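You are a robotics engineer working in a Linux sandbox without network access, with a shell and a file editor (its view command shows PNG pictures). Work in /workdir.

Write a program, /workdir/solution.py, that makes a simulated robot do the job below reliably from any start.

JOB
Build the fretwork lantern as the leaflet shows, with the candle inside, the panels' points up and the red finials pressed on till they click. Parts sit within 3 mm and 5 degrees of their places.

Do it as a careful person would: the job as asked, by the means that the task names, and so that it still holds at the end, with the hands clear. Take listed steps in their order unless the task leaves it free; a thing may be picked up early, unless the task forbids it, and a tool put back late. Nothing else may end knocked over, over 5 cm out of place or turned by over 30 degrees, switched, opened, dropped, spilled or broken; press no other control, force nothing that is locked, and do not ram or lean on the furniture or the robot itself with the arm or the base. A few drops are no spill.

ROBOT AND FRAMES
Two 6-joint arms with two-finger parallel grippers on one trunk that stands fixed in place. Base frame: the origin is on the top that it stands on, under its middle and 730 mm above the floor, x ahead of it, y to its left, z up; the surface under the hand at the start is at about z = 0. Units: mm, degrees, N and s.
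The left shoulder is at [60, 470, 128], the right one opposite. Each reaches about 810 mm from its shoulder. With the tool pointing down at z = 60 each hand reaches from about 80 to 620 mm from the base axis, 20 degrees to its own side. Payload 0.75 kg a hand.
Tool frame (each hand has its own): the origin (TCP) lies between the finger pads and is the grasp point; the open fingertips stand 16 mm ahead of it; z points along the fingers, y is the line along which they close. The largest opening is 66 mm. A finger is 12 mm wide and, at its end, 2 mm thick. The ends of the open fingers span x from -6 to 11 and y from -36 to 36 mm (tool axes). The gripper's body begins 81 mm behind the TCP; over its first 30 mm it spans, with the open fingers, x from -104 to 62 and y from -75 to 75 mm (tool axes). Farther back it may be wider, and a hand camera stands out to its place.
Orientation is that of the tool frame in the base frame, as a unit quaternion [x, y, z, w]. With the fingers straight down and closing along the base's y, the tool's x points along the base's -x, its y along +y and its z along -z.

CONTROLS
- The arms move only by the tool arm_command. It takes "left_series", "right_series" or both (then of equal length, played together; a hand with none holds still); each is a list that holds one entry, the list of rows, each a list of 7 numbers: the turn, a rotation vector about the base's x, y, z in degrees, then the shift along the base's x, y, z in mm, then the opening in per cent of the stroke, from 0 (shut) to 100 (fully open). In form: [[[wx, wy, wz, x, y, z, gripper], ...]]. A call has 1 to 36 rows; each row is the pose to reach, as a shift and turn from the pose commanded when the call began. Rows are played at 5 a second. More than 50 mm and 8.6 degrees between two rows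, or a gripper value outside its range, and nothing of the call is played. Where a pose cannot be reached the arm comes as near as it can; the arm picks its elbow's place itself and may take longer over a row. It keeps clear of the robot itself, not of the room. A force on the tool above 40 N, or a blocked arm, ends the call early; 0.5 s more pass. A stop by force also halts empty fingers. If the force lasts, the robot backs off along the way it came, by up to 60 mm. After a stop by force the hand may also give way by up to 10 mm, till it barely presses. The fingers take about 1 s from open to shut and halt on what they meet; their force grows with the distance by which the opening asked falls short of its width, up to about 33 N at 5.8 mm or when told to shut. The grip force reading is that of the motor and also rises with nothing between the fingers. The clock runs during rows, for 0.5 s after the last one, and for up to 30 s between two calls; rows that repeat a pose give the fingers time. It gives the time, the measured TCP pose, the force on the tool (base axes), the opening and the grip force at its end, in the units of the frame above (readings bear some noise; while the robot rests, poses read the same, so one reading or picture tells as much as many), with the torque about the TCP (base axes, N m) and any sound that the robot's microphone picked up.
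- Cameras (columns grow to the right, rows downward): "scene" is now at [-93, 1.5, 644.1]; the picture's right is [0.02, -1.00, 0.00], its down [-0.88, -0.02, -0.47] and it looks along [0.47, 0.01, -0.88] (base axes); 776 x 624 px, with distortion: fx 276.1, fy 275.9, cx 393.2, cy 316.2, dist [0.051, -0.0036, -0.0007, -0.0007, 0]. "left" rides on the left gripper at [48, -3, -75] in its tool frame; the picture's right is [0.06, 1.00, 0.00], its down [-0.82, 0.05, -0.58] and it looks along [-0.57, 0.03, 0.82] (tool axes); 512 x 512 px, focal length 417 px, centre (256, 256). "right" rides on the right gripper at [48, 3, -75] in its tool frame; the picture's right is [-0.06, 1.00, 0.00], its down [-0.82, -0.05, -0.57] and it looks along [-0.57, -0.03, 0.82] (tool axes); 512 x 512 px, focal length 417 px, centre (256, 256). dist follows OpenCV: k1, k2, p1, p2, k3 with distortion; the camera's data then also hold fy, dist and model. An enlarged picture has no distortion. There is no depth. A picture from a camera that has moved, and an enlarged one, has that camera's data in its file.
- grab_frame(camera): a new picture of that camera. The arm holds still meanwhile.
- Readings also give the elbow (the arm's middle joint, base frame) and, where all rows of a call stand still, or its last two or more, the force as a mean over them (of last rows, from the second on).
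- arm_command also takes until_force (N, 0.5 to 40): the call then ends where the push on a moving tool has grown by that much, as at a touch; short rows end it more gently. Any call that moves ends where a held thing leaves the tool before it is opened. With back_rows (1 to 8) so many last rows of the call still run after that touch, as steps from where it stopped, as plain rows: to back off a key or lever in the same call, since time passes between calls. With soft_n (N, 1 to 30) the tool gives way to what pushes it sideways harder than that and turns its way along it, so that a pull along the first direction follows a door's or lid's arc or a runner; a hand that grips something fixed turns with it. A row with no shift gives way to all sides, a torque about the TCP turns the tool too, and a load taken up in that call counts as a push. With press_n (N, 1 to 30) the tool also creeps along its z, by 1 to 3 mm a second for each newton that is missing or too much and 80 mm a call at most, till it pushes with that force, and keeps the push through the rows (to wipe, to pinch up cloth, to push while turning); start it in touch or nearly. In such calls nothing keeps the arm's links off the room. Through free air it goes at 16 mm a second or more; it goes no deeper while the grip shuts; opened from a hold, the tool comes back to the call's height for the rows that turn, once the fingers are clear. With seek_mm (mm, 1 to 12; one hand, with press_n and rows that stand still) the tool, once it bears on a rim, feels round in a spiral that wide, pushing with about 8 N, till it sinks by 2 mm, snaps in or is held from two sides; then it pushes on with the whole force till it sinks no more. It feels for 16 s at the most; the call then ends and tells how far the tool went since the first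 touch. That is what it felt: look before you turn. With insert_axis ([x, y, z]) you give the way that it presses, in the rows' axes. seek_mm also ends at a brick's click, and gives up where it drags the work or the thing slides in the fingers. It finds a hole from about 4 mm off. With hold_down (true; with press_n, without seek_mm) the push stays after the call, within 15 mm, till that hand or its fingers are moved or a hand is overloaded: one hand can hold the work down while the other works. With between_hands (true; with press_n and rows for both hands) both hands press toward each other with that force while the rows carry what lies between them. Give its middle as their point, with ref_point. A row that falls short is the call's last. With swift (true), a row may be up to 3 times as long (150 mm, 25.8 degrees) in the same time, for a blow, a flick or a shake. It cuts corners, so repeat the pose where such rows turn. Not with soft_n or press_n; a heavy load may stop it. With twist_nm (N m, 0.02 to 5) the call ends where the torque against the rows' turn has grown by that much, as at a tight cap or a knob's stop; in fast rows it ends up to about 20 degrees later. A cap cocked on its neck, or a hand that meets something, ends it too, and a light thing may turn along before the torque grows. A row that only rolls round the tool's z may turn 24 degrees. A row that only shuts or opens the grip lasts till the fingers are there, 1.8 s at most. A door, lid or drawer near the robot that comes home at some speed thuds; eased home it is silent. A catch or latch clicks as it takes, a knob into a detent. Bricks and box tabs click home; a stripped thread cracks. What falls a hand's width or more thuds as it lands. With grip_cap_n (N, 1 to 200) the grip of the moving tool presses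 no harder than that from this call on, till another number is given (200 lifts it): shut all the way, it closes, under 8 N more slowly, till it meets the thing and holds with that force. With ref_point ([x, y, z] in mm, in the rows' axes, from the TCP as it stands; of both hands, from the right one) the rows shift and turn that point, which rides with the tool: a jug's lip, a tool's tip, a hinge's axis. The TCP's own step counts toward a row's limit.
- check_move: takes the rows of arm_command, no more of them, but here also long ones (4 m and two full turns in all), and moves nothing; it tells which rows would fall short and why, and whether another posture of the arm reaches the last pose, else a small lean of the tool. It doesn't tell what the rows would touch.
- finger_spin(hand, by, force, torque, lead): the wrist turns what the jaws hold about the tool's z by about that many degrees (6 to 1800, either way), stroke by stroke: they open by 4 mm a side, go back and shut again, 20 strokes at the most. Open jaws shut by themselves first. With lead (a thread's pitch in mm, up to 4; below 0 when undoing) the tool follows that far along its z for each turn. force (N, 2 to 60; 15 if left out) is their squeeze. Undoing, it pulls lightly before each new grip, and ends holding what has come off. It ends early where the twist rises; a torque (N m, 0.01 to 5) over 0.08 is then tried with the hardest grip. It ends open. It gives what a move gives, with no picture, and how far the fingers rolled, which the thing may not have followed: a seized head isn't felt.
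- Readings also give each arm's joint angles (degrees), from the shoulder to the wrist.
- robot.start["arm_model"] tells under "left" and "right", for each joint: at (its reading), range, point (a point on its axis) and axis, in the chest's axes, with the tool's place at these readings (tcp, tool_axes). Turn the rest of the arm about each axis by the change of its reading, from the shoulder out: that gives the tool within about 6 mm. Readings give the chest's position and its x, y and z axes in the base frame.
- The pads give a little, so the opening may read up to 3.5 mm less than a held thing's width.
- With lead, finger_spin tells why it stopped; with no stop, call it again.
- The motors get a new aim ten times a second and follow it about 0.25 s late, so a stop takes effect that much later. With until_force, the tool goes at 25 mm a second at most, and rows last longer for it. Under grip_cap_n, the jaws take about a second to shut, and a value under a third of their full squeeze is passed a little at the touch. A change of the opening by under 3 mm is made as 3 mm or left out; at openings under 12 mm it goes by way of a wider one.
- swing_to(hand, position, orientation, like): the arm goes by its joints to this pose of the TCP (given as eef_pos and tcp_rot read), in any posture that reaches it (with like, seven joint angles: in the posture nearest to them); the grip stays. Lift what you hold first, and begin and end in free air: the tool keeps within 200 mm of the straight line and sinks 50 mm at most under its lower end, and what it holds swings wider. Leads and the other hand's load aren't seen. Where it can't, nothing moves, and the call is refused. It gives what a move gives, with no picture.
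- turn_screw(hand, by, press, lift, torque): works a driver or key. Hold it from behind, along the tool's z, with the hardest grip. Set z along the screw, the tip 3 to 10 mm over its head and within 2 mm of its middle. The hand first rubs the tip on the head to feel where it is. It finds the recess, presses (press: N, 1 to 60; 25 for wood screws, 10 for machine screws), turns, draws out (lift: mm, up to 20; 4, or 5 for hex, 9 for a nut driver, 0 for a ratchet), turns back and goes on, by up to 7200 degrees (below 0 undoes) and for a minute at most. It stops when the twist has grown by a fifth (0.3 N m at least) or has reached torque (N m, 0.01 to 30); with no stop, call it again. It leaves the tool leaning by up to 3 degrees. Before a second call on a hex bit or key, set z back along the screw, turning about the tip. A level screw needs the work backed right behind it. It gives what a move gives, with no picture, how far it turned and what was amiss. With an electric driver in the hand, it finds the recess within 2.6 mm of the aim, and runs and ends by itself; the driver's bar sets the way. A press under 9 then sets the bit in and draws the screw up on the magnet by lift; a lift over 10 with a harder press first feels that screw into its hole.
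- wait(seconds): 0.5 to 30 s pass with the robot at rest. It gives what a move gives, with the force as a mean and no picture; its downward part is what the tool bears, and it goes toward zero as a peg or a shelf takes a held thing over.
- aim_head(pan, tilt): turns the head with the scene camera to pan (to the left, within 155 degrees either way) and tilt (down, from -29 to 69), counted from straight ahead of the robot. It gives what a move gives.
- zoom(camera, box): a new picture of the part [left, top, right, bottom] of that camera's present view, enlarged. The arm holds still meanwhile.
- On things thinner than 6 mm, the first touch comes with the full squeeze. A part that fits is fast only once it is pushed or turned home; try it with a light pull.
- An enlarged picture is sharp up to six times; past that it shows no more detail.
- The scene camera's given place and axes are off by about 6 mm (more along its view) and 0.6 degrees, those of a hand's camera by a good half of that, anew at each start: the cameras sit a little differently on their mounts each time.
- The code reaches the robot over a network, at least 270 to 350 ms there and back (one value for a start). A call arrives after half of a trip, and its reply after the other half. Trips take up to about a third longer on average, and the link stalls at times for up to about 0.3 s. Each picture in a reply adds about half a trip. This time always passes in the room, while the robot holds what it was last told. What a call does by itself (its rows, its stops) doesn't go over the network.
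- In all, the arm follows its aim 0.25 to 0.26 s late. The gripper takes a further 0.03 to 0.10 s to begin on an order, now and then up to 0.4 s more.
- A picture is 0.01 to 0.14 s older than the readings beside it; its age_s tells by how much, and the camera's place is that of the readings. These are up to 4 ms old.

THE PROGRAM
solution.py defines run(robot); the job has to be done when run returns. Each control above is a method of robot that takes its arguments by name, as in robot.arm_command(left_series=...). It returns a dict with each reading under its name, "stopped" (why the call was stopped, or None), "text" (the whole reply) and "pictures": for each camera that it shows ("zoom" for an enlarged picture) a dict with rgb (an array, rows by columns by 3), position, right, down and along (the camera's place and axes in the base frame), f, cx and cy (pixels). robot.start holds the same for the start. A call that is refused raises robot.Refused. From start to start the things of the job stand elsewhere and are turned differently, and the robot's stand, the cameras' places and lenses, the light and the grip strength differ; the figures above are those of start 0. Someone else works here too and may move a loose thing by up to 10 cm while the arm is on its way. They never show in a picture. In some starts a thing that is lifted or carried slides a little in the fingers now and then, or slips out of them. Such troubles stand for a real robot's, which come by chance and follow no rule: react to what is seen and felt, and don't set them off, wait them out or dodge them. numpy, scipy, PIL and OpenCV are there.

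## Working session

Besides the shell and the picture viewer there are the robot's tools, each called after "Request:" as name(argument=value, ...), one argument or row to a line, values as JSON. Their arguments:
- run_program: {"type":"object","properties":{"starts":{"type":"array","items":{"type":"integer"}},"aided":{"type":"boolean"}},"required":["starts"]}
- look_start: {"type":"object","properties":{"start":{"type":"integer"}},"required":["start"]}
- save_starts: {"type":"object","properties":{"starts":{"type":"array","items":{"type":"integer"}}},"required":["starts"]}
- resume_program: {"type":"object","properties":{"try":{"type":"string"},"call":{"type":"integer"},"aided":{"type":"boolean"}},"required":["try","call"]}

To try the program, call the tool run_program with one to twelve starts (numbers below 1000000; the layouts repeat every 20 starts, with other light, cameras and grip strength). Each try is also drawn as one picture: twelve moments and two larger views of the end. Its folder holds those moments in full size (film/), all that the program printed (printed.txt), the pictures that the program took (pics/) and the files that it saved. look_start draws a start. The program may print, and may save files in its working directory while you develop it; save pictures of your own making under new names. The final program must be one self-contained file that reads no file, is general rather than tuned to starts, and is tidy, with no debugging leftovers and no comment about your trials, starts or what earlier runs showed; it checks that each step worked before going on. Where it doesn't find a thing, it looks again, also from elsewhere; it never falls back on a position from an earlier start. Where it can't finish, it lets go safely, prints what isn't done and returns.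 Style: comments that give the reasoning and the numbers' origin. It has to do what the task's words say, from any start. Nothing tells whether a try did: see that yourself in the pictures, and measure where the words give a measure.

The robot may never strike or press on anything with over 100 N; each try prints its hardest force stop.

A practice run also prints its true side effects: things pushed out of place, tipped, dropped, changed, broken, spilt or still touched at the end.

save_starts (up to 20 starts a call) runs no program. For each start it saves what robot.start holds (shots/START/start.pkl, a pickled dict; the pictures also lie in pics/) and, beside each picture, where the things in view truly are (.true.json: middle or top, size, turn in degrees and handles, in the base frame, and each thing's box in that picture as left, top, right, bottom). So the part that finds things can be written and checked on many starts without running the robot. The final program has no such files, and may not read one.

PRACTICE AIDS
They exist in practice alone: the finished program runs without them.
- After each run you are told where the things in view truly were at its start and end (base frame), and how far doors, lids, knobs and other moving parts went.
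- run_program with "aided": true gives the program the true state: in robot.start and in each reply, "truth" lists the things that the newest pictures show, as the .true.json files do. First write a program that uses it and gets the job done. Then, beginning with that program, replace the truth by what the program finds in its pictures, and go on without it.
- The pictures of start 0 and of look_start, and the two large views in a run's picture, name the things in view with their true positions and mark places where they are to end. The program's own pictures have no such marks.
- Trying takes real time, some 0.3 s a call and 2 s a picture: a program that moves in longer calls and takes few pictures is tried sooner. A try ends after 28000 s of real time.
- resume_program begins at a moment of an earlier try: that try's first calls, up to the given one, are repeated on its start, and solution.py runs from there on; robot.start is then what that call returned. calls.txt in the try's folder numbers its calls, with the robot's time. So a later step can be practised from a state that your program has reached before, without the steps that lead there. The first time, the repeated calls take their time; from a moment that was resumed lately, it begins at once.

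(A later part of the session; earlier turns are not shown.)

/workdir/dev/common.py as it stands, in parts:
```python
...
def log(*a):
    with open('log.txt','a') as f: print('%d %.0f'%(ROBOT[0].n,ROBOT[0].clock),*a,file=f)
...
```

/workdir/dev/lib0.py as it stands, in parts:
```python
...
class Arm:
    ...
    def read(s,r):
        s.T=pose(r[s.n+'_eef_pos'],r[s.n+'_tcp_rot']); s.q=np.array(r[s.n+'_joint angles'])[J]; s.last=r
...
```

```bash
cd /workdir && echo == 8; dev/lg 028 8 10 | grep -v "try 0\|lower [1-9]"; 
```

```text
== 8
49 150 calibrated [345.6, 12.6, -0.1, 0.0, -0.0, 24.3] [-11.25 -7.54 4.7 -0.24 0.25 -0.91] [9, 7] [-0.76 -0.21 0.12 2.77 -0.52 1.7 1.88 1.81 -1.03 0.3 -0.26 -0.04 -0.02 0.64 0.56] [-0.22 0.13 0.03 0.7
56 150 site [250.0, 45.0, 0.0, 0.0, 0.0, 75.0] 5.7 foot [345.6, 12.6, -0.1, 0.0, -0.0, 24.3]
56 150 foot direct right 0.0 lean 0 [345.6, 12.6, -0.1, 0.0, 0.1, -155.7] [250.0, 45.0, 0.0, -0.0, -0.0, -105.0]
58 174 TROUBLE the foot isn't where it was
66 180 lantern moved [-92.63 38.16 -0.03 -0.01 -0. -0.63]
66 180 foot direct right 0.0 lean 0 [253.2, 50.7, -0.6, 0.1, -0.2, -156.4] [250.0, 45.0, 0.0, -0.0, -0.0, -105.0]
68 194 seen 1.0 [-0.74 -0.27 1.21 0.09 0.19 0.11]
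75 206 hold [-0.22 0.73 -0.4 0.18 -0.15 0.12] 39.9
76 211 ! arm_command stopped in row 12 (right hand): the held thing left the tool; the commanded pose is now the measured one ['stopped in row 12 (right hand): the held thing left the tool; the comman
76 211 TROUBLE the right arm was stopped: stopped in row 12 (right hand): the held thing left the tool; the commanded pose is now the measured one
87 220 lantern moved [69.96 0.05 -0.06 0.01 -0. 11.3 ]
87 220 foot direct left 0.0 lean 0 [322.4, 50.5, 0.0, 0.0, 0.0, -55.0] [250.0, 45.0, 0.0, -0.0, -0.0, -105.0]
89 233 seen 1.0 [0.37 0.18 -0.01 0.23 -0.25 0.07]
94 242 hold [-0.64 0.79 0.7 -0.12 -0.39 0.25] 39.9
100 256 set down 1.0 [0.14 2.14 -0.42 0.17 -0.18 -0.05]
118 308 calibrated [250.7, 47.0, -0.1, 0.0, 0.0, -105.0] [-0.32 -0.45 -0.18 -0.05 0.02 -0.05] [13, 10] [-0.86 -0.15 0.08 2.77 -0.49 1.61 1.97 1.86 -1.32 0.29 -0.27 -0.04 -0.58 0.31 0.74] [-0.29 0.13 0
118 308 cup direct right 5.6 lean 30 [71.6, -157.1, -1.4, -0.3, -0.3, -15.0] [250.7, 47.0, 17.1, 0.1, 0.0, -30.0]
120 315 seen 1.0 [-0.48 0.19 1.52 0.24 1.1 0. ]
127 328 hold [0.45 0.52 -0.73 -0.1 -0.06 0.2 ] 43.8
130 334 SLID [-3.56 -0.05 4.09 0.34 -2.87 0.19]
136 344 try 1 miss [0.04 1.02 -3.18] -3.2 turn [0.09 -0.03 0.07] F [1.3, 1.1, 1.5] reg [-0.18 -0.29 0.36]
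137 347 lower 0 3.0 [0.31 1.89 1.72 0.67 0.27 0.1 ] [0.4, -1.1, 4.9]
138 350 lower 0 8.0 [0.58 2.44 1.35 1.02 0.18 -0.02] [1.6, -0.6, 8.5]
142 354 left at 0.99 292 [-0.83 -0.17 0.73 0.01 1.67 0. ]
142 354 candle direct right 1.2 lean 0 [244.4, -336.2, -0.9, -0.4, -0.1, 45.0] [250.7, 49.3, 20.2, 0.0, 0.0, 59.9]
144 361 seen 0.9 [-0.73 1.11 0.68 0.43 0.13 0. ]
150 373 hold [0.62 0.61 -0.63 -0.19 -0.08 -0.03] 36.0
153 379 SLID [0.04 -0.09 3.09 0.19 0.02 0. ]
159 389 try 1 miss [0.08 0.84 -5.04] -5.0 turn [-0.4 0.07 0.24] F [1.4, 3.0, 0.0] reg [-0.11 -0.09 0.21]
160 393 lower 0 3.0 [0.16 0.79 1.89 0.24 0.17 0.05] [0.9, -0.1, 3.2]
161 396 lower 0 8.0 [0.42 1.25 1.78 0.46 -0.22 0.2 ] [-1.6, -5.3, 5.5]
162 399 lower 0 14.0 [0.94 2.03 1.79 0.93 -0.29 -0.08] [-2.2, -5.4, 8.0]
163 400 TROUBLE the candle sticks on its way in
174 419 SLID [-1.1 -0.07 -2.7 0.14 -2.56 0. ]
180 429 try 1 miss [0.75 1.09 -3.73] -3.7 turn [0.1 -0.16 0. ] F [0.3, 2.5, 0.5] reg [-0.29 -0.4 0.31]
181 433 lower 0 3.0 [0.35 2.56 0.25 0.55 -0.13 -0.04] [0.3, -2.0, 1.6]
185 437 left at 0.88 192 [-1.54 0.31 -0.2 -0.05 -0.02 -0.05]
185 437 post direct left 0.1 lean 0 [274.0, 227.2, 19.0, 0.2, -0.2, -89.8] [284.1, -4.5, 22.0, -0.0, -0.0, -105.0]
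188 451 seen 0.87 [-0.44 -0.11 1.59 -0.03 0.2 -0.11]
195 464 hold [0.31 -0.26 0.86 0.8 0.32 0.13] 19.2
204 482 try 1 miss [1.76 0.24 -0.11] -0.1 turn [-0.26 -0.69 0.06] F [0.3, 0.4, 2.5] reg [-0.14 0.1 -0.02]
211 495 try 2 miss [-0.3 0.31 -3.3 ] -3.3 turn [0.02 -0.21 -0.02] F [-1.9, 3.4, -1.6] reg [-0.17 0.11 -0.06]
212 499 lower 0 3.0 [0.75 -1.72 0.44 -0.39 -0.18 -0.04] [-1.7, 1.9, 0.9]
216 503 left at 0.95 351 [-0.03 -0.18 0.09 0.11 -0.04 0.15]
216 503 post direct left 0.1 lean 0 [272.9, 172.5, 20.4, 0.0, -0.2, 0.1] [307.7, 85.5, 22.0, 0.0, 0.0, -14.9]
218 510 seen 0.89 [0.51 0.45 0.03 -0.02 0.1 0.31]
223 520 hold [-0.88 0.19 0.64 0.51 0.22 0.03] 18.9
232 535 try 1 miss [-0.1 0.09 -6.85] -6.9 turn [0.39 0.04 -0.97] F [0.0, 1.2, -1.1] reg [-0.05 0.11 0. ]
233 539 lower 0 3.0 [0.15 -1.17 0.37 -0.14 0.02 0.14] [0.7, -0.8, 5.9]
237 543 left at 0.94 358 [-0.16 -0.23 0.33 0.14 0.03 0.2 ]
237 543 post direct left 0.1 lean 0 [273.6, 280.9, 19.5, -0.2, -0.3, 90.4] [216.5, 110.4, 22.0, 0.0, 0.0, 76.3]
239 550 seen 0.95 [-0.05 0.13 1.17 -0.04 0.16 -0.23]
245 562 hold [-2.01 0.53 -0.34 0.21 -0.37 0.33] 18.9
254 577 try 1 miss [0.13 -0.16 -1.35] -1.3 turn [-0.07 -0.24 -0.09] F [0.0, 1.0, 4.9] reg [-0.14 0.17 0.04]
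261 589 try 2 miss [0.33 -2.4 -0.2 ] -0.2 turn [-0.22 -0.44 0.51] F [-0.8, -0.8, 7.8] reg [-0. 0.12 -0.11]
268 601 try 3 miss [-0.22 0.21 -0.84] -0.8 turn [0.08 -0.63 0.81] F [-0.4, -0.4, 6.8] reg [0.08 -0.44 0.13]
273 610 try 4 miss [-0.42 2.04 0. ] 0.0 turn [0.53 -0.19 -0.5 ] F [-0.2, 0.1, 5.9] reg [-0.25 0.25 0.07]
279 620 try 5 miss [0.16 0.29 -3.88] -3.9 turn [0. -0.4 -0.18] F [0.1, -1.2, -1.0] reg [-0.37 0.25 -0.01]
280 624 lower 0 3.0 [0.5 -1.58 0.37 -0.34 -0.18 -0.15] [-0.8, -0.3, 5.1]
284 628 left at 0.94 327 [0.11 -0.03 0.13 0.15 0.01 0.11]
284 628 post direct left 0.6 lean 10 [273.9, 335.3, 19.0, 0.1, -0.3, 0.1] [194.4, 22.1, 22.0, 0.0, 0.0, 165.9]
286 637 seen 0.88 [-0.49 -0.64 1.99 -0.01 0.12 -0.07]
291 647 hold [0.52 0.07 -0.02 0.54 0.11 -0.39] 19.2
301 668 try 1 miss [0.04 0.43 -5.1 ] -5.1 turn [-0.47 -0.28 0.63] F [-0.5, -1.2, -1.1] reg [-0. 0. 0.]
302 672 lower 0 3.0 [-1.23 -0.5 0.09 -0.33 0.04 0.02] [-1.4, 1.0, 1.5]
306 676 left at 0.95 375 [-0.24 -0.08 -0.25 0.18 0.15 0.09]
306 676 panel direct left 0.5 lean 10 [405.4, 320.1, 1.3, -2.6, 0.0, 0.0] [294.8, 45.0, 22.0, 0.0, 0.0, 75.4]
309 689 seen 1.0 [0.06 -2.01 2.62 -0.09 -1.05 0.15]
315 701 hold [1.08 0.75 0.16 0.13 0.93 -0.07] 2.7
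326 724 try 1 miss [0.33 -0.58 -3.87] -3.4 turn [-0.63 0.26 0.27] F [1.3, -1.7, 0.0] reg [0.06 -0.84 -0.01]
330 740 lower 0 3.0 [-0.36 -1.39 0.31 -0.34 0. 0.11] [0.4, -0.3, 4.6]
334 744 left at 0.87 99 [1.22 -0.05 0.18 0.09 -0.58 -0.06]
334 744 panel direct left 0.3 lean 10 [403.4, 268.8, 2.9, 2.1, 0.2, 0.1] [262.2, 100.9, 22.0, 0.0, 0.0, -14.8]
336 753 seen 0.95 [1.04 -0.39 1.05 0.17 -0.76 0.02]
343 767 hold [0.24 0.42 -1.01 0.33 0.04 -0.12] 2.7
354 788 try 1 miss [0.99 -0.75 -4.19] -4.0 turn [-0.25 -0.21 -0.25] F [0.7, -2.6, 0.4] reg [-0.3 -0.12 0.14]
358 804 lower 0 3.0 [0.37 -1.05 -0.21 0.07 -0.06 -0.38] [0.5, 0.7, 3.9]
362 809 left at 0.97 110 [0.45 0.46 -0.01 0.08 0.04 -0.05]
362 809 panel direct left 0.6 lean 10 [399.4, 217.1, 6.2, 2.0, 0.8, 0.3] [206.0, 68.2, 22.0, -0.0, -0.0, -104.8]
364 816 seen 1.0 [-0.82 0.5 -0.19 -0.1 1.89 -0.25]
369 826 SLID [-5.16 0.06 0.98 0.32 -2.83 0.11]
369 826 hold [-5.15 0.06 0.52 0.48 -2.77 -0.08] 2.7
379 847 try 1 miss [0.68 -0.12 -6.35] -6.2 turn [-0.19 0.08 0.05] F [0.0, -0.2, -0.4] reg [0.63 -0.64 -0.41]
383 862 lower 0 3.0 [-0.42 -1.82 -0.03 -0.08 0.21 0.18] [-1.0, 1.2, 4.9]
387 867 left at 0.85 93 [1.55 0.54 -0.16 0.16 -0.44 -0.16]
387 867 panel direct left 0.7 lean 10 [401.6, 168.1, 4.6, 2.2, 0.4, 0.1] [239.0, 11.7, 22.0, 0.0, 0.0, 165.4]
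389 875 seen 1.0 [-0.96 0.12 0.46 0.02 1.17 -0.15]
394 886 hold [-1.39 0.04 0.53 0.58 -1.25 -0.03] 2.7
406 912 try 1 miss [1.91 1.39 -1.54] -1.0 turn [-0.83 -0.58 0.3 ] F [0.3, -1.1, 4.4] reg [0.35 -0.7 0.49]
413 925 try 2 miss [0.44 0.92 -7.03] -6.9 turn [0.38 -0.35 -0.03] F [0.5, 0.5, -0.3] reg [0.15 0.01 0.05]
417 941 lower 0 3.0 [0.77 -0.54 -0.91 -0.44 -0.31 0.15] [-0.3, 0.8, -0.5]
421 945 left at 0.94 100 [-0.66 0.4 0.1 -0.25 0.01 0.04]
421 945 roof direct right 1.5 lean 0 [393.2, -206.3, 11.1, 6.2, -6.9, -97.0] [250.6, 56.5, 127.0, 0.0, 0.0, 165.5]
425 962 seen 0.9 [1.39 -1.39 -0.64 -0.76 1.01 0.69]
432 976 hold [-1.23 0.52 -0.11 0.9 -1.43 0.59] 34.2
441 994 try 1 miss [0.67 0.42 -3.28] -2.6 turn [0.44 -0.46 0.11] F [-0.1, 1.4, -1.0] reg [0. -0. 0.]
442 1000 lower 0 3.0 [0.43 0.63 1.68 0.39 -0.08 -0.02] [1.0, 1.4, 0.2]
443 1002 lower 0 8.0 [-0.46 0.15 1.6 0.73 -0.32 0.06] [-0.1, -2.5, 2.0]
444 1005 lower 0 14.0 [-0.32 0.58 2.04 1.24 -0.32 0.14] [-1.7, -4.1, 6.0]
445 1006 TROUBLE the roof sticks on its way in
456 1024 SLID [-0.06 0.13 5.67 -0.6 -0.42 -0.51]
462 1035 try 1 miss [-0.23 0.34 -10.18] -9.7 turn [-0.42 0.19 0.07] F [0.4, 1.5, -0.6] reg [0. -0. 0.]
463 1040 lower 0 3.0 [-0.1 0.45 1.25 0.39 -0.1 0.06] [0.7, 0.5, 5.4]
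467 1044 left at 0.76 237 [-0.66 -0.83 1.09 -0.05 0.32 0.2 ]
467 1044 finial direct right 2.2 lean 10 [264.9, -255.0, -2.8, -0.3, -0.1, 45.0] [283.7, 0.5, 137.0, 0.0, 0.0, 75.4]
469 1055 seen 1.0 [-1.57 1.46 2.13 -0.3 0.04 -0. ]
475 1065 hold [0.72 0.63 -1.07 -0.7 0.2 0.29] 21.0
484 1082 try 1 miss [1.24 1.86 0.27] 0.3 turn [0.71 -0.51 -0.15] F [0.3, 1.1, 0.3] reg [0.87 -0.58 0.01]
491 1096 try 2 miss [1.04 1.84 0.43] 0.4 turn [0.77 -0.55 0.07] F [2.1, 3.1, 5.9] reg [0.52 -0.92 0.01]
498 1108 try 3 miss [0.71 0.18 -3.5 ] -3.5 turn [0.12 -0.39 0.26] F [0.3, -0.5, 0.2] reg [0.51 -1.05 -0.33]
499 1113 lower 0 3.0 [0.27 1.26 2.25 0.57 -0.25 -0.17] [0.0, 0.1, 6.1]
500 1115 press 16 [1.97 4.19 1.79 2.2 -0.87 -0.14] [0.4, 0.2, 11.7]
501 1118 ! arm_command None ['heard: snap']
501 1118 press 22 [1.96 4.81 0.69 2.54 -1.37 0.01] [-1.4, -1.9, 14.6]
506 1124 left at 0.98 186 [-0.08 -0.21 0.71 0.06 -0.1 0. ]
506 1124 finial direct left 4.3 lean 30 [77.8, 144.2, -2.8, 0.5, -0.2, 45.0] [306.9, 90.3, 137.0, 0.0, 0.0, 0.7]
509 1139 seen 1.0 [-0.34 -0.77 0.73 0.34 -0.48 0. ]
515 1151 hold [1.02 0.89 0.02 0.21 -0.01 0.09] 21.0
518 1158 SLID [0.13 -1.28 -1.69 3.83 -2.27 2.24]
524 1169 try 1 miss [0.62 -1.06 -4.28] -4.3 turn [-0.19 -0. 0.05] F [1.1, -2.0, 0.4] reg [0.78 -1.61 -0.51]
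525 1174 lower 0 3.0 [-1.08 -0.43 2.47 -0.58 -0. -0.28] [1.1, 0.1, 6.9]
526 1176 ! arm_command None ['heard: snap']
526 1176 press 16 [-1.05 -1.22 0.67 -1.92 -0.32 -0.45] [-0.5, 1.4, 13.5]
528 1179 TROUBLE the left arm can't reach that far
536 1184 finial direct left 1.4 lean 0 [306.4, 87.5, 137.4, -1.4, -1.5, -74.8] [306.9, 90.4, 137.0, 0.0, 0.0, -74.3]
538 1198 seen 0.91 [-0.12 2.18 -0.14 0.25 -0.04 0. ]
544 1209 hold [-1.66 0.97 -0.94 -0.23 0.17 -0.19] 21.6
553 1223 try 1 miss [0.14 -1.4 4.63] 4.6 turn [-0.77 -0.87 0.02] F [1.1, -0.4, 10.7] reg [1.18 -0.58 0.21]
560 1236 TROUBLE the lantern isn't where it was
568 1242 TROUBLE the lantern's foot is not to be seen
575 1242 TROUBLE the lantern's foot is not to be seen
582 1242 TROUBLE the lantern's foot is not to be seen
591 1291 END cpu 135.891359589
```

View /workdir/runs/028_start8/film.png

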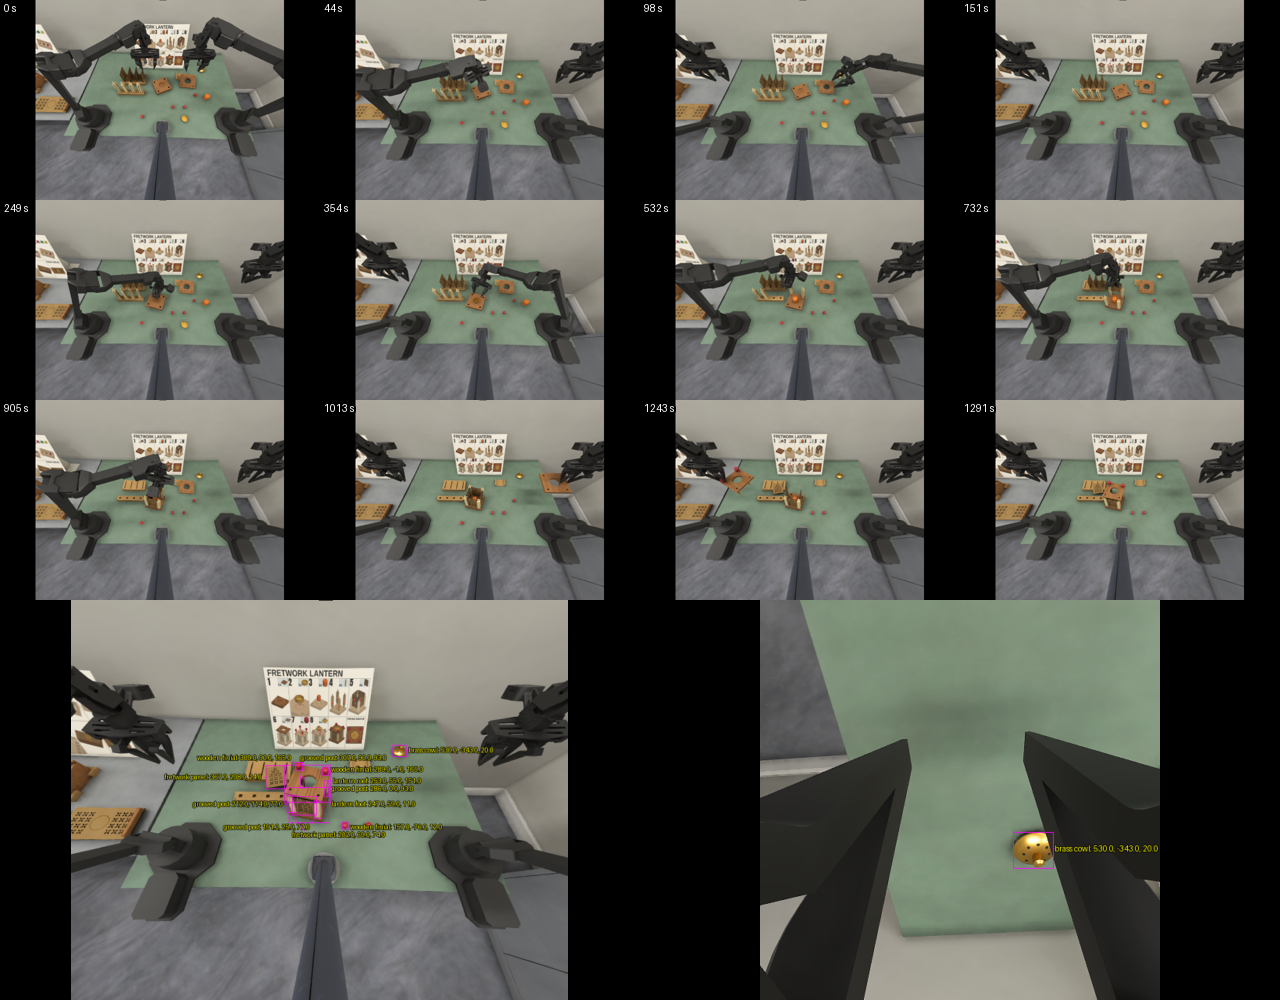

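```bash
cd /workdir && for s in 10 12; do echo == $s; dev/lg 028 $s 10 | grep -B9 -A12 "TROUBLE" | cut -c1-150; done
```

```text
== 10
47 139 calibrated [254.6, 5.0, 0.1, -0.0, -0.0, -3.6] [-0.98 4.43 6.79 -0.2 -0.47 1.14] [8, 7] [0.8 0.2 -0.34 0.65 -4.61 0.25 -5.62 3.72 5.31 -0.2 0.2
56 164 site [280.0, 30.0, 0.0, 0.0, 0.0, 75.0] 7.2 foot [254.6, 5.0, 0.1, -0.0, -0.0, -3.6]
56 164 foot direct right 0.0 lean 0 [254.6, 5.0, 0.1, 0.0, -0.0, -93.6] [280.0, 30.0, 0.0, -0.0, -0.0, -105.0]
59 207 seen 1.0 [-0.27 -0.26 0.27 -0.17 -0.27 -0.02]
64 216 hold [0.04 0.99 0.48 0.2 -0.18 0.02] 40.0
65 219 ! arm_command stopped in row 11 (right hand): the held thing left the tool; the commanded pose is now the measured one ['stopped in row 11 (rig
65 219 TROUBLE the right arm was stopped: stopped in row 11 (right hand): the held thing left the tool; the commanded pose is now the measured one
76 229 lantern moved [21.51 27.16 -0.05 0.02 0.02 -11.09]
93 282 calibrated [275.9, 32.0, 0.1, 0.0, -0.0, -104.7] [-0.2 0.11 0.11 -0. -0.04 -0. ] [12, 10] [0.76 0.19 -0.32 0.67 -4.61 0.24 -5.67 3.77 5.25 -0.1
93 282 cup direct right 7.2 lean 38 [47.7, -166.2, -2.9, 0.2, -1.0, 0.0] [275.9, 32.0, 17.3, 0.0, -0.0, -44.7]
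95 289 seen 0.98 [0.02 -0.21 2.05 -0.39 1.28 -0. ]
102 303 hold [-0.3 0.72 -0.96 0.16 -0.3 -0.11] 44.8
105 309 try 0 miss [-0.06 -2.54 6.42] 6.4 turn [-0.5 -0.01 -0.1 ] F [-1.6, -2.4, 0.8] reg [0.17 -0.2 0.02]
111 319 try 1 miss [-0.3 -0.45 -3.74] -3.7 turn [-0.12 0.04 -0. ] F [-2.6, -3.8, -0.5] reg [0.01 0. -0.04]
112 322 lower 0 3.0 [0.71 0.35 -0.06 0.13 0.02 -0.22] [-0.7, -1.1, 0.2]
116 326 left at 0.99 290 [-0.41 -0.3 -0.3 -0.04 -0.11 0. ]
116 326 candle direct right 0.9 lean 10 [390.3, 3.9, 1.9, -0.1, -0.3, 60.0] [276.1, 32.0, 20.2, 0.0, 0.0, 60.3]
118 335 seen 0.95 [0.86 0.25 -1.34 0.02 0.07 0. ]
125 348 hold [3.45 0.7 1.54 -0.09 0.7 -0.03] 36.1
--
296 700 hold [0.29 0.26 -0.65 0.48 0.14 -0.04] 3.1
299 705 try 0 miss [0.16 -0.8 29.76] 29.8 turn [0.5 -0.09 0.23] F [0.7, -1.6, 0.6] reg [-0.24 0.58 0.19]
307 721 try 1 miss [0.92 -0.49 -3.14] -2.9 turn [-0.13 -0.35 -0.21] F [0.2, -0.6, 0.5] reg [-0.09 0.23 0.38]
308 726 lower 88 0.0 [1.37 -0.35 91.02 -0.28 -0.1 -0.13] [-1.5, -0.1, -0.1]
309 730 lower 60 0.0 [0.44 0.33 57.1 0.38 0.25 -0.08] [0.5, -2.0, 0.8]
310 733 lower 32 0.0 [0.84 -0.63 29.4 0.14 0.07 0.11] [0.9, -2.2, -0.5]
311 737 lower 0 3.0 [-1.28 -2.19 4.32 -0.37 0.03 0.07] [-0.9, 0.6, 8.6]
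312 740 lower 0 8.0 [-0.49 -3.47 4.37 -1. -0.23 -0.14] [-0.6, 1.2, 12.7]
313 743 lower 0 14.0 [0.61 -4.6 2.83 -1.57 -0.49 -0.1 ] [-2.1, 2.6, 17.1]
314 744 TROUBLE the panel sticks on its way in
325 762 SLID [3.88 0.12 6.14 -0.07 4.73 0.04]
325 762 try 0 miss [-7.93 2.08 17.96] 21.9 turn [2.52 5.06 0.21] F [1.0, -0.2, -0.9] reg [-0.09 0.29 -0.02]
332 776 SLID [3.34 0.1 2.19 -0.03 2.55 -0.09]
332 776 try 1 miss [-2.14 1.32 -7.51] -5.6 turn [0.86 2.54 0.02] F [-0.1, -0.2, -0.5] reg [-0.67 0.45 0.32]
333 781 lower 83 0.0 [-1.03 1.45 82.62 0.35 0.14 0.17] [0.0, 1.3, -0.9]
334 784 lower 55 0.0 [-0. 0.46 54.22 0.23 0.19 0.27] [1.4, -2.0, 0.2]
335 788 lower 27 0.0 [-1.36 1.89 25.82 0.43 0.28 0.18] [-1.1, 0.0, -1.6]
336 792 lower 0 3.0 [-0.94 -0.59 -0.7 0.04 0.24 0.09] [0.6, 0.2, 4.9]
340 796 left at 0.93 133 [0.27 -0.24 -0.05 0.4 0.05 -0.2 ]
340 796 panel direct left 0.5 lean 10 [312.1, 264.0, 6.6, 1.8, 0.8, -0.5] [231.5, 45.2, 22.0, -0.0, -0.0, -105.2]
342 802 seen 1.0 [-1.36 1. -0.15 -0.33 1.41 -0.53]
347 813 SLID [-0.44 3.3 1.66 -1.17 0.35 -0.36]
--
496 1155 try 0 miss [1.2 -1.81 8.03] 8.0 turn [-0.69 0.18 0.11] F [-1.7, -3.3, -1.4] reg [-1.42 -0.65 0.5 ]
502 1166 try 1 miss [-1.75 -0.35 -2.98] -3.0 turn [-0.14 -0.05 0.32] F [-0.6, 1.2, 0.3] reg [0. 0. 0.]
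503 1170 lower 0 3.0 [0.9 2.12 2.43 0.86 -0. -0.43] [0.3, 0.4, 5.6]
504 1173 press 16 [0.28 4.81 1.54 2.24 -0.09 -0.48] [-0.5, -0.9, 9.6]
505 1176 press 22 [0.49 5.28 1.2 2.8 -0.45 -0.35] [0.7, -0.2, 10.5]
506 1179 ! arm_command None ['heard: snap']
506 1179 press 28 [-0.61 5.53 -3.57 2.96 -0.11 -0.34] [-0.1, -2.2, 11.6]
511 1184 left at 0.98 191 [-0.53 0.12 -0.47 -0.24 0.2 0. ]
511 1184 finial direct right 12.5 lean 56 [125.9, 13.0, -3.3, -0.5, -0.1, 105.0] [219.7, 1.8, 137.0, 0.0, 0.0, 104.9]
514 1201 TROUBLE the finial isn't where it was
523 1212 finial direct right 3.9 lean 30 [90.2, -60.7, -3.1, -0.1, -0.3, -30.0] [219.7, 1.8, 137.0, 0.0, 0.0, -15.1]
525 1224 seen 0.98 [-0.2 -0.07 1.42 0.41 -0.35 0. ]
532 1236 hold [-0.45 0.41 -0.1 0.59 0.23 0.16] 21.6
535 1243 SLID [-0.66 -1.16 -0.43 3.88 -3.13 2.18]
535 1243 try 0 miss [-0.14 0.34 8.67] 8.7 turn [-5.18 -1.73 0.03] F [-0.4, 1.2, 0.0] reg [-0.39 -0.79 0.05]
541 1254 try 1 miss [-0.21 -0.92 -4.27] -4.3 turn [-0.35 -0.15 0.38] F [0.3, -0.8, -0.7] reg [-0.39 -1.08 0.04]
542 1258 lower 0 3.0 [0.3 -0.26 0.79 0.52 0.1 -0.06] [0.6, 1.0, 3.2]
543 1261 press 16 [-0.76 2.56 -1.3 1.97 0.1 -0.03] [-0.8, -0.6, 9.0]
544 1264 ! arm_command None ['heard: snap']
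544 1264 press 22 [-0.8 3.21 -2.9 2.26 -0.07 0.21] [1.2, 0.0, 13.0]
549 1270 left at 0.69 180 [-1.91 -0.67 -2.25 -0.06 2.01 0.3 ]
549 1270 cowl direct right 0.2 lean 10 [211.6, -287.0, -2.2, 0.1, -0.1, 45.0] [276.1, 34.5, 130.0, 0.0, 0.0, 74.7]
== 12
439 932 left at 0.92 120 [-0.62 -0.77 0.16 -0.11 -0.04 -0.07]
439 932 roof direct right 2.4 lean 0 [348.1, -157.5, 12.4, 0.2, -0.2, -92.5] [278.1, 58.5, 127.0, 0.0, 0.0, 167.7]
442 944 seen 0.91 [0.25 -0.53 0.61 0.5 1.15 0.3 ]
449 958 hold [1.18 -0.25 -0.19 0.41 0.15 0.25] 34.1
452 966 try 0 miss [0.01 -0.71 7.58] 9.0 turn [-0.51 1.13 0.07] F [-1.0, -3.0, -2.2] reg [0. -0. 0.]
458 976 try 1 miss [-0.55 0.38 -5.88] -5.7 turn [0.14 0.05 0.04] F [1.2, 2.2, -1.5] reg [0. 0. 0.]
459 981 lower 0 3.0 [0.28 -0.5 1.53 0.51 -0.04 -0.15] [-0.9, -1.5, 0.1]
460 984 lower 0 8.0 [0.49 2.14 2.23 1.25 -0.37 0.03] [0.0, 2.5, 4.7]
461 986 lower 0 14.0 [0.88 1.49 2.4 1.73 -0.58 -0.11] [-0.2, 0.6, 10.6]
462 988 TROUBLE the roof sticks on its way in
473 1005 try 0 miss [0.83 -0.34 -5.21] -3.8 turn [-1.63 0.47 0.19] F [0.7, 3.9, -0.7] reg [0. -0. 0.]
479 1016 try 1 miss [0.14 -0.22 -7.56] -6.6 turn [0.44 0.81 0.6 ] F [2.3, 5.2, 0.7] reg [0. 0. 0.]
480 1020 lower 0 3.0 [-0.74 -0.41 0.8 0.22 0.05 -0.06] [-2.0, -3.0, -0.7]
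484 1024 left at 0.76 233 [0.28 0.7 0.47 -0.22 -0.35 -0.24]
484 1024 finial direct right 3.9 lean 30 [205.1, -327.5, -2.2, -0.5, 1.0, 45.0] [243.3, 113.8, 137.0, 0.0, 0.0, -72.4]
486 1035 seen 0.98 [-0.02 0.84 0.84 -0.2 -0.81 0. ]
493 1047 hold [-2.35 -0.31 0.21 0.04 -0.18 -0.12] 20.7
496 1056 try 0 miss [0.18 -1.83 3.27] 3.3 turn [-1.22 0.49 0.2 ] F [2.2, 4.4, 0.9] reg [-0.34 0.17 0.18]
502 1066 try 1 miss [0.12 -0.58 -4.74] -4.7 turn [0.13 0.32 -0.02] F [1.5, 3.9, 1.7] reg [-0.32 -0.26 0.16]
503 1071 lower 0 3.0 [0.03 1.18 1.59 0.6 -0.18 0.03] [0.8, 2.4, 3.0]
504 1073 press 16 [0.34 2.98 1.66 1.94 -0.45 -0.26] [1.3, 2.6, 7.9]
505 1076 press 22 [-0.37 3.88 1.35 2.58 -0.47 -0.14] [-0.1, -1.0, 9.3]
```

```bash
cd /workdir && for s in 13; do echo == $s; dev/lg 028 $s 10 | grep -B9 -A5 "TROUBLE" | cut -c1-150 | head -90; done
```

```text
== 13
441 960 try 0 miss [-1.46 1.03 14.02] 14.0 turn [-0.68 -0.59 -0.31] F [1.0, -1.6, -0.1] reg [0.25 -0.4 -0.02]
447 971 SLID [-1.77 -0.48 0.62 1.86 -3.38 0.03]
447 971 try 1 miss [0.17 -0.7 -2.53] -2.5 turn [-3.42 -1.18 -0.11] F [0.3, -0.5, -1.0] reg [0.95 -0.01 -0.1 ]
448 975 lower 0 3.0 [-0.01 -0.56 1.29 -0.45 -0.32 0.02] [0.2, -1.0, 3.1]
449 978 press 16 [0.82 -0.94 -5.28 -1.21 -0.54 0.01] [0.2, -0.5, 8.4]
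450 980 press 22 [1.64 -2.39 -5.48 -1.64 -1.03 -0.15] [-0.5, 0.3, 14.3]
451 983 press 28 [2.24 -4.04 -5.53 -2.37 -1.37 0.06] [-0.9, 1.3, 19.5]
452 987 press 34 [2.99 -5.57 -5.85 -2.95 -1.73 0.02] [-1.9, 2.7, 25.5]
453 990 ! arm_command stopped in row 12 (left hand): the force on the tool passed its limit at 40 N (the readings are from after the stop); the comman
453 990 TROUBLE the left arm was stopped: stopped in row 12 (left hand): the force on the tool passed its limit at 40 N (the readings are from after t
454 991 ! arm_command None ['stops so far: 1, the hardest at 40 N']
455 992 ! swing_to None ['stops so far: 1, the hardest at 40 N']
456 997 ! arm_command None ['stops so far: 1, the hardest at 40 N']
464 1007 ! arm_command None ['stops so far: 1, the hardest at 40 N']
466 1007 SLID [1.84 0.47 -6.13 -1.85 2.98 -0.04]
--
473 1022 ! arm_command None ['stops so far: 1, the hardest at 40 N']
473 1022 lower 0 3.0 [1.01 -2.65 0.37 -0.5 -0.28 -0.1 ] [0.2, -1.6, 5.4]
474 1025 ! arm_command None ['stops so far: 1, the hardest at 40 N']
474 1025 press 16 [2.05 -3.75 0.07 -1.88 -1.23 -0.05] [-0.6, 0.8, 16.1]
475 1028 ! arm_command None ['stops so far: 1, the hardest at 40 N']
475 1028 press 22 [3.03 -5.28 0.3 -2.64 -1.58 0.02] [-1.8, 1.7, 22.3]
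476 1031 ! arm_command None ['stops so far: 1, the hardest at 40 N']
476 1031 press 28 [4.16 -6.45 0.28 -3.19 -2.02 -0.01] [-2.1, 4.0, 29.7]
477 1034 ! arm_command stopped in row 11 (left hand): the force on the tool passed its limit at 40 N (the readings are from after the stop); the comma
477 1034 TROUBLE the left arm was stopped: stopped in row 11 (left hand): the force on the tool passed its limit at 40 N (the readings are from after 
478 1035 ! arm_command None ['stops so far: 2, the hardest at 40 N']
479 1036 ! swing_to None ['stops so far: 2, the hardest at 40 N']
480 1042 ! arm_command None ['stops so far: 2, the hardest at 40 N']
488 1052 ! arm_command None ['stops so far: 2, the hardest at 40 N']
490 1052 try 0 miss [0.5 1.09 6.75] 6.7 turn [0.52 0.31 0.16] F [1.0, -1.1, 0.5] reg [-0.14 -0.6 -0.61]
--
504 1079 ! arm_command None ['stops so far: 2, the hardest at 40 N']
504 1079 lower 0 3.0 [0.6 -1.28 1.49 -0.41 -0.23 -0.11] [1.1, -0.6, 4.6]
505 1081 ! arm_command None ['stops so far: 2, the hardest at 40 N']
505 1081 press 16 [2.06 -3.02 1.13 -1.94 -1.3 0.07] [-0.5, 1.2, 15.4]
506 1084 ! arm_command None ['stops so far: 2, the hardest at 40 N']
506 1084 press 22 [2.46 -3.51 0.98 -2.54 -1.68 0.08] [-2.8, 3.8, 20.1]
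507 1088 ! arm_command None ['stops so far: 2, the hardest at 40 N']
507 1088 press 28 [4.13 -4.49 1.22 -3.19 -2.32 0.06] [-2.9, 5.2, 27.7]
508 1090 ! arm_command stopped in row 11 (left hand): the force on the tool passed its limit at 41 N (the readings are from after the stop); the comma
508 1090 TROUBLE the left arm was stopped: stopped in row 11 (left hand): the force on the tool passed its limit at 41 N (the readings are from after 
509 1092 ! arm_command None ['stops so far: 3, the hardest at 41 N']
510 1093 ! swing_to None ['stops so far: 3, the hardest at 41 N']
511 1098 ! arm_command None ['stops so far: 3, the hardest at 41 N']
519 1108 ! arm_command None ['stops so far: 3, the hardest at 41 N']
521 1108 try 0 miss [-5.11 1.26 3.77] 3.8 turn [0.78 -0. -0.22] F [-1.0, 0.2, -0.5] reg [1.21 -0.31 -0.49]
--
556 1179 ! arm_command None ['stops so far: 3, the hardest at 41 N']
556 1179 press 28 [0.27 3.88 -6.56 2.57 -0.8 -0.08] [0.2, -0.6, 13.7]
557 1182 ! arm_command None ['stops so far: 3, the hardest at 41 N']
557 1182 press 34 [-0.11 4.8 -6.5 3.06 -0.8 -0.16] [-1.2, -1.3, 15.5]
558 1186 ! arm_command None ['stops so far: 3, the hardest at 41 N']
558 1186 press 40 [0.28 5.8 -6.22 3.7 -1.15 0.04] [-2.3, -2.9, 21.2]
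559 1190 ! arm_command None ['stops so far: 3, the hardest at 41 N']
559 1190 press 46 [-0.18 6.24 -6.33 4.34 -1.15 0.05] [-2.4, -5.7, 21.4]
560 1191 ! arm_command None ['stops so far: 3, the hardest at 41 N']
560 1191 TROUBLE the finial didn't click
561 1198 ! arm_command None ['stops so far: 3, the hardest at 41 N']
569 1208 ! arm_command None ['stops so far: 3, the hardest at 41 N']
571 1208 SLID [-0.38 0. -8.5 -0.34 2.53 0.05]
571 1208 try 0 miss [-1.24 -2.16 3.62] 3.6 turn [-4.33 0.64 0.34] F [0.2, 1.4, 0.5] reg [0.28 -0.54 -0.51]
572 1211 ! arm_command None ['stops so far: 3, the hardest at 41 N']
--
579 1227 ! arm_command None ['stops so far: 3, the hardest at 41 N']
579 1227 press 28 [0.01 4.05 1.58 3.08 -0.98 -0.01] [-1.1, -4.0, 16.9]
580 1230 ! arm_command None ['stops so far: 3, the hardest at 41 N']
580 1230 press 34 [0.18 4.61 1.64 3.67 -1.06 -0.11] [-1.7, -5.8, 19.3]
581 1234 ! arm_command None ['stops so far: 3, the hardest at 41 N']
581 1234 press 40 [-0.21 5.47 1.81 4.27 -1.36 -0.06] [-2.3, -4.6, 24.2]
582 1238 ! arm_command None ['stops so far: 3, the hardest at 41 N']
582 1238 press 46 [-0.15 6.28 1.67 4.71 -1.45 0.18] [-4.5, -9.5, 24.9]
583 1240 ! arm_command None ['stops so far: 3, the hardest at 41 N']
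583 1240 TROUBLE the finial didn't click
584 1246 ! arm_command None ['stops so far: 3, the hardest at 41 N']
591 1246 TROUBLE the finial can't be put in its place as it is held
598 1246 TROUBLE the finial can't be put in its place as it is held
605 1246 TROUBLE the finial can't be put in its place as it is held
606 1263 ! arm_command None ['stops so far: 3, the hardest at 41 N']
607 1265 ! arm_command None ['stops so far: 3, the hardest at 41 N']
608 1267 ! arm_command None ['stops so far: 3, the hardest at 41 N']
609 1269 ! arm_command None ['stops so far: 3, the hardest at 41 N']
610 1272 ! arm_command None ['stops so far: 3, the hardest at 41 N']
```

```bash
cd /workdir && sed -n '560,566p' runs/028_start6/calls.txt | cut -c1-300; ls runs/028_start6/pics | wc -l; for s in 1 3 4; do grep -H SLID runs/027_start$s/log.txt | wc -l; done; python3 - <<'EOF'
import re,glob
for f in sorted(glob.glob('/workdir/runs/02[78]_*/log.txt')):
    kind=None; out=[]; prev=''
    L=open(f).read().split('\n')
    for i,l in enumerate(L):
        m=re.match(r'\d+ \d+ (\w+) (direct|RELAY|ASIDE)',l)
        if m: kind=m.group(1)
        if 'SLID' in l:
            nxt=[x for x in L[i+1:i+4] if 'guides' not in x][0].split()
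            if nxt[2]=='hold' or nxt[2:4]==['try','0'] :
                v=[float(x) for x in re.findall(r'-?\d+\.\d*',l)]
                out.append('%s:%s(%s)'%(kind,nxt[2],' '.join('%.0f'%x for x in v)))
    print(f.split('/')[-2],*out)
EOF
dev/lg 028 11 0 60 all | grep -v found; grep -h foot runs/028_start11/fits.txt | head -24 | cut -c1-150
```

```text
560 1241.4 s grab_frame
561 1242.0 s zoom
562 1245.5 s arm_command
563 1248.3 s arm_command
564 1251.0 s arm_command
565 1253.9 s arm_command
566 1257.2 s arm_command
462
4
5
1
027_start1 panel:hold(-2 -1 -0 0 -2 0) roof:hold(0 -1 2 1 -0 -1) finial:hold(-1 -1 2 0 -0 -0) finial:hold(1 -1 -3 -1 0 -0)
027_start3 post:hold(-2 1 1 -0 -0 -0) finial:hold(2 1 -2 -1 1 -0) finial:try(1 1 -2 -0 1 -0) finial:try(1 0 -2 1 0 -1)
027_start4 finial:hold(1 -0 -2 -1 -0 0)
028_start10 panel:hold(0 4 0 -1 0 -0) panel:try(1 -3 2 1 2 0) panel:try(4 0 6 -0 5 0) panel:hold(-0 3 2 -1 0 -0) panel:try(-4 -2 -1 1 -2 0) finial:try(-1 -1 -0 4 -3 2)
028_start11
028_start12 panel:hold(-3 -1 -0 0 -2 1) panel:hold(-5 -3 1 1 -3 1) panel:try(-8 0 -1 -0 -3 0) finial:try(0 0 -1 -0 -4 0) finial:try(0 -0 0 0 -3 -0)
028_start13 cup:try(0 0 2 -0 -2 0) post:hold(-3 2 8 -1 -1 0) post:hold(-2 -1 0 1 -0 0) post:hold(-2 1 10 -1 -0 -0) post:try(3 -1 10 1 1 -0) panel:try(4 1 2 -0 3 -0) panel:hold(-2 5 6 -3 1 -0) panel:try(8 -5 1 3 3 -0) panel:hold(-4 4 1 -2 -2 -0) roof:hold(1 0 2 0 -1 2) finial:try(2 0 -6 -2 3 -0) finial:try(-0 0 -8 -0 3 0)
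028_start2
028_start5 panel:hold(2 0 3 0 0 -0) panel:try(3 0 2 -0 2 0)
028_start6 post:try(1 -1 9 1 -0 -0) panel:hold(-2 -1 -1 0 -1 -0) panel:try(-3 0 0 -0 -2 0) finial:hold(1 0 -2 -2 1 -0)
028_start7 panel:try(-5 0 1 -0 -3 0) panel:try(-6 1 2 -0 -3 0) finial:try(1 -0 -5 -0 -5 -0)
028_start8 cup:try(-4 -0 4 0 -3 0) candle:try(0 -0 3 0 0 0) candle:try(-1 -0 -3 0 -3 0) panel:hold(-5 0 1 0 -3 0) roof:try(-0 0 6 -1 -0 -1) finial:try(0 -1 -2 4 -2 2)
028_start9 panel:try(-0 3 -2 -2 -0 -0) finial:try(-0 -0 -2 2 -6 -0) finial:hold(-2 1 2 -0 -0 0) finial:try(0 -0 -2 1 -4 0)
44 133 TROUBLE the foot isn't where it was
52 138 lantern moved [1.96 -7.88 0.51 -0.03 -0.17 -0.07]
15 foot 1.00 15:239/239 moved [12.73 -1.8  -1.76 -4.03 -1.95  2.5 ] sd [0.26 0.12 0.35 0.23 0.21 0.1 ]
15 foot 1.00 15:239/239 moved [-1.04 -3.4  -6.81 -4.4  -0.44  2.44] sd [0.26 0.12 0.35 0.23 0.21 0.1 ]
15 foot 1.00 15:239/239 moved [-1.05  0.47 -6.22 -3.98 -0.48  2.62] sd [0.26 0.12 0.35 0.23 0.21 0.1 ]
15 foot 0.21 15:49/228 moved [ 1.86 -0.38 28.   -0.91 -1.33  3.14] sd [0.69 0.31 0.75 0.44 0.41 0.37]
15 foot 1.00 15:239/239 moved [-1.06  4.35 -5.63 -3.56 -0.52  2.79] sd [0.26 0.12 0.35 0.23 0.21 0.1 ]
15 foot 0.19 15:50/227 moved [ 4.92  0.46 12.35 -3.12 -0.46  2.89] sd [0.57 0.38 0.78 0.67 0.4  0.32]
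15 foot 0.54 15:116/223 moved [ 8.65 13.31  7.76 -2.54 -2.86  3.14] sd [0.48 0.27 0.66 0.33 0.31 0.18]
15 foot 1.00 15:239/239 moved [-1.06  8.23 -5.05 -3.14 -0.56  2.97] sd [0.26 0.12 0.35 0.23 0.21 0.1 ]
15 foot 0.22 15:51/228 moved [ 5.51 -0.5  29.53 -0.98 -1.75  2.99] sd [0.69 0.31 0.75 0.43 0.41 0.38]
15 foot 0.24 15:62/199 moved [-12.3  -11.28  -7.06  -2.76   0.66   3.16] sd [0.56 0.26 0.86 0.64 0.43 0.22]
15 foot 0.54 15:116/223 moved [ 8.65 13.31  7.76 -2.54 -2.86  3.14] sd [0.48 0.27 0.66 0.33 0.31 0.18]
15 foot 0.17 15:45/233 moved [ 4.45 -4.92 16.33 -0.54 -2.62  4.87] sd [0.59 0.4  0.7  0.58 0.39 0.34]
15 foot 1.00 15:239/239 moved [ 0.01 -0.01 -0.01 -0.04 -0.01 -0.01] sd [0.25 0.12 0.34 0.23 0.2  0.1 ]
17 foot 0.98 17:241/248 moved [-4.71  6.46  1.78 -0.48  0.03  0.69] sd [0.15 0.44 0.29 0.12 0.15 0.12]
17 foot 0.98 17:241/248 moved [ 1.27 -2.34 -0.83 -0.46 -0.94 -0.03] sd [0.15 0.44 0.3  0.12 0.15 0.12]
17 foot 0.98 17:241/248 moved [ 1.04  0.05 -0.06 -0.37 -0.82  0.05] sd [0.15 0.44 0.3  0.12 0.15 0.12]
17 foot 0.98 17:241/248 moved [ 4.14 -4.97 -1.57 -0.38 -1.34 -0.34] sd [0.15 0.44 0.3  0.12 0.15 0.12]
17 foot 0.98 17:241/248 moved [  9.86 -10.22  -3.05  -0.21  -2.13  -0.95] sd [0.15 0.44 0.3  0.12 0.15 0.12]
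17 foot 0.98 17:241/248 moved [-1.83  2.68  0.67 -0.45 -0.42  0.35] sd [0.15 0.44 0.29 0.12 0.15 0.12]
17 foot 0.98 17:241/248 moved [ 9.63 -7.83 -2.27 -0.12 -2.   -0.87] sd [0.15 0.44 0.3  0.12 0.15 0.12]
17 foot 0.98 17:241/248 moved [-8.78 -6.19 -2.5  -1.36 -0.11  0.69] sd [0.15 0.44 0.3  0.12 0.15 0.12]
17 foot 0.98 17:241/248 moved [-8.78 -6.19 -2.5  -1.36 -0.11  0.69] sd [0.15 0.44 0.3  0.12 0.15 0.12]
17 foot 0.98 17:241/248 moved [ 6.77 -5.21 -1.54 -0.2  -1.61 -0.56] sd [0.15 0.44 0.3  0.12 0.15 0.12]
17 foot 0.98 17:242/248 moved [ 0.02 -0.09  0.05 -0.04 -0.03  0.  ] sd [0.15 0.44 0.29 0.13 0.15 0.12]
```

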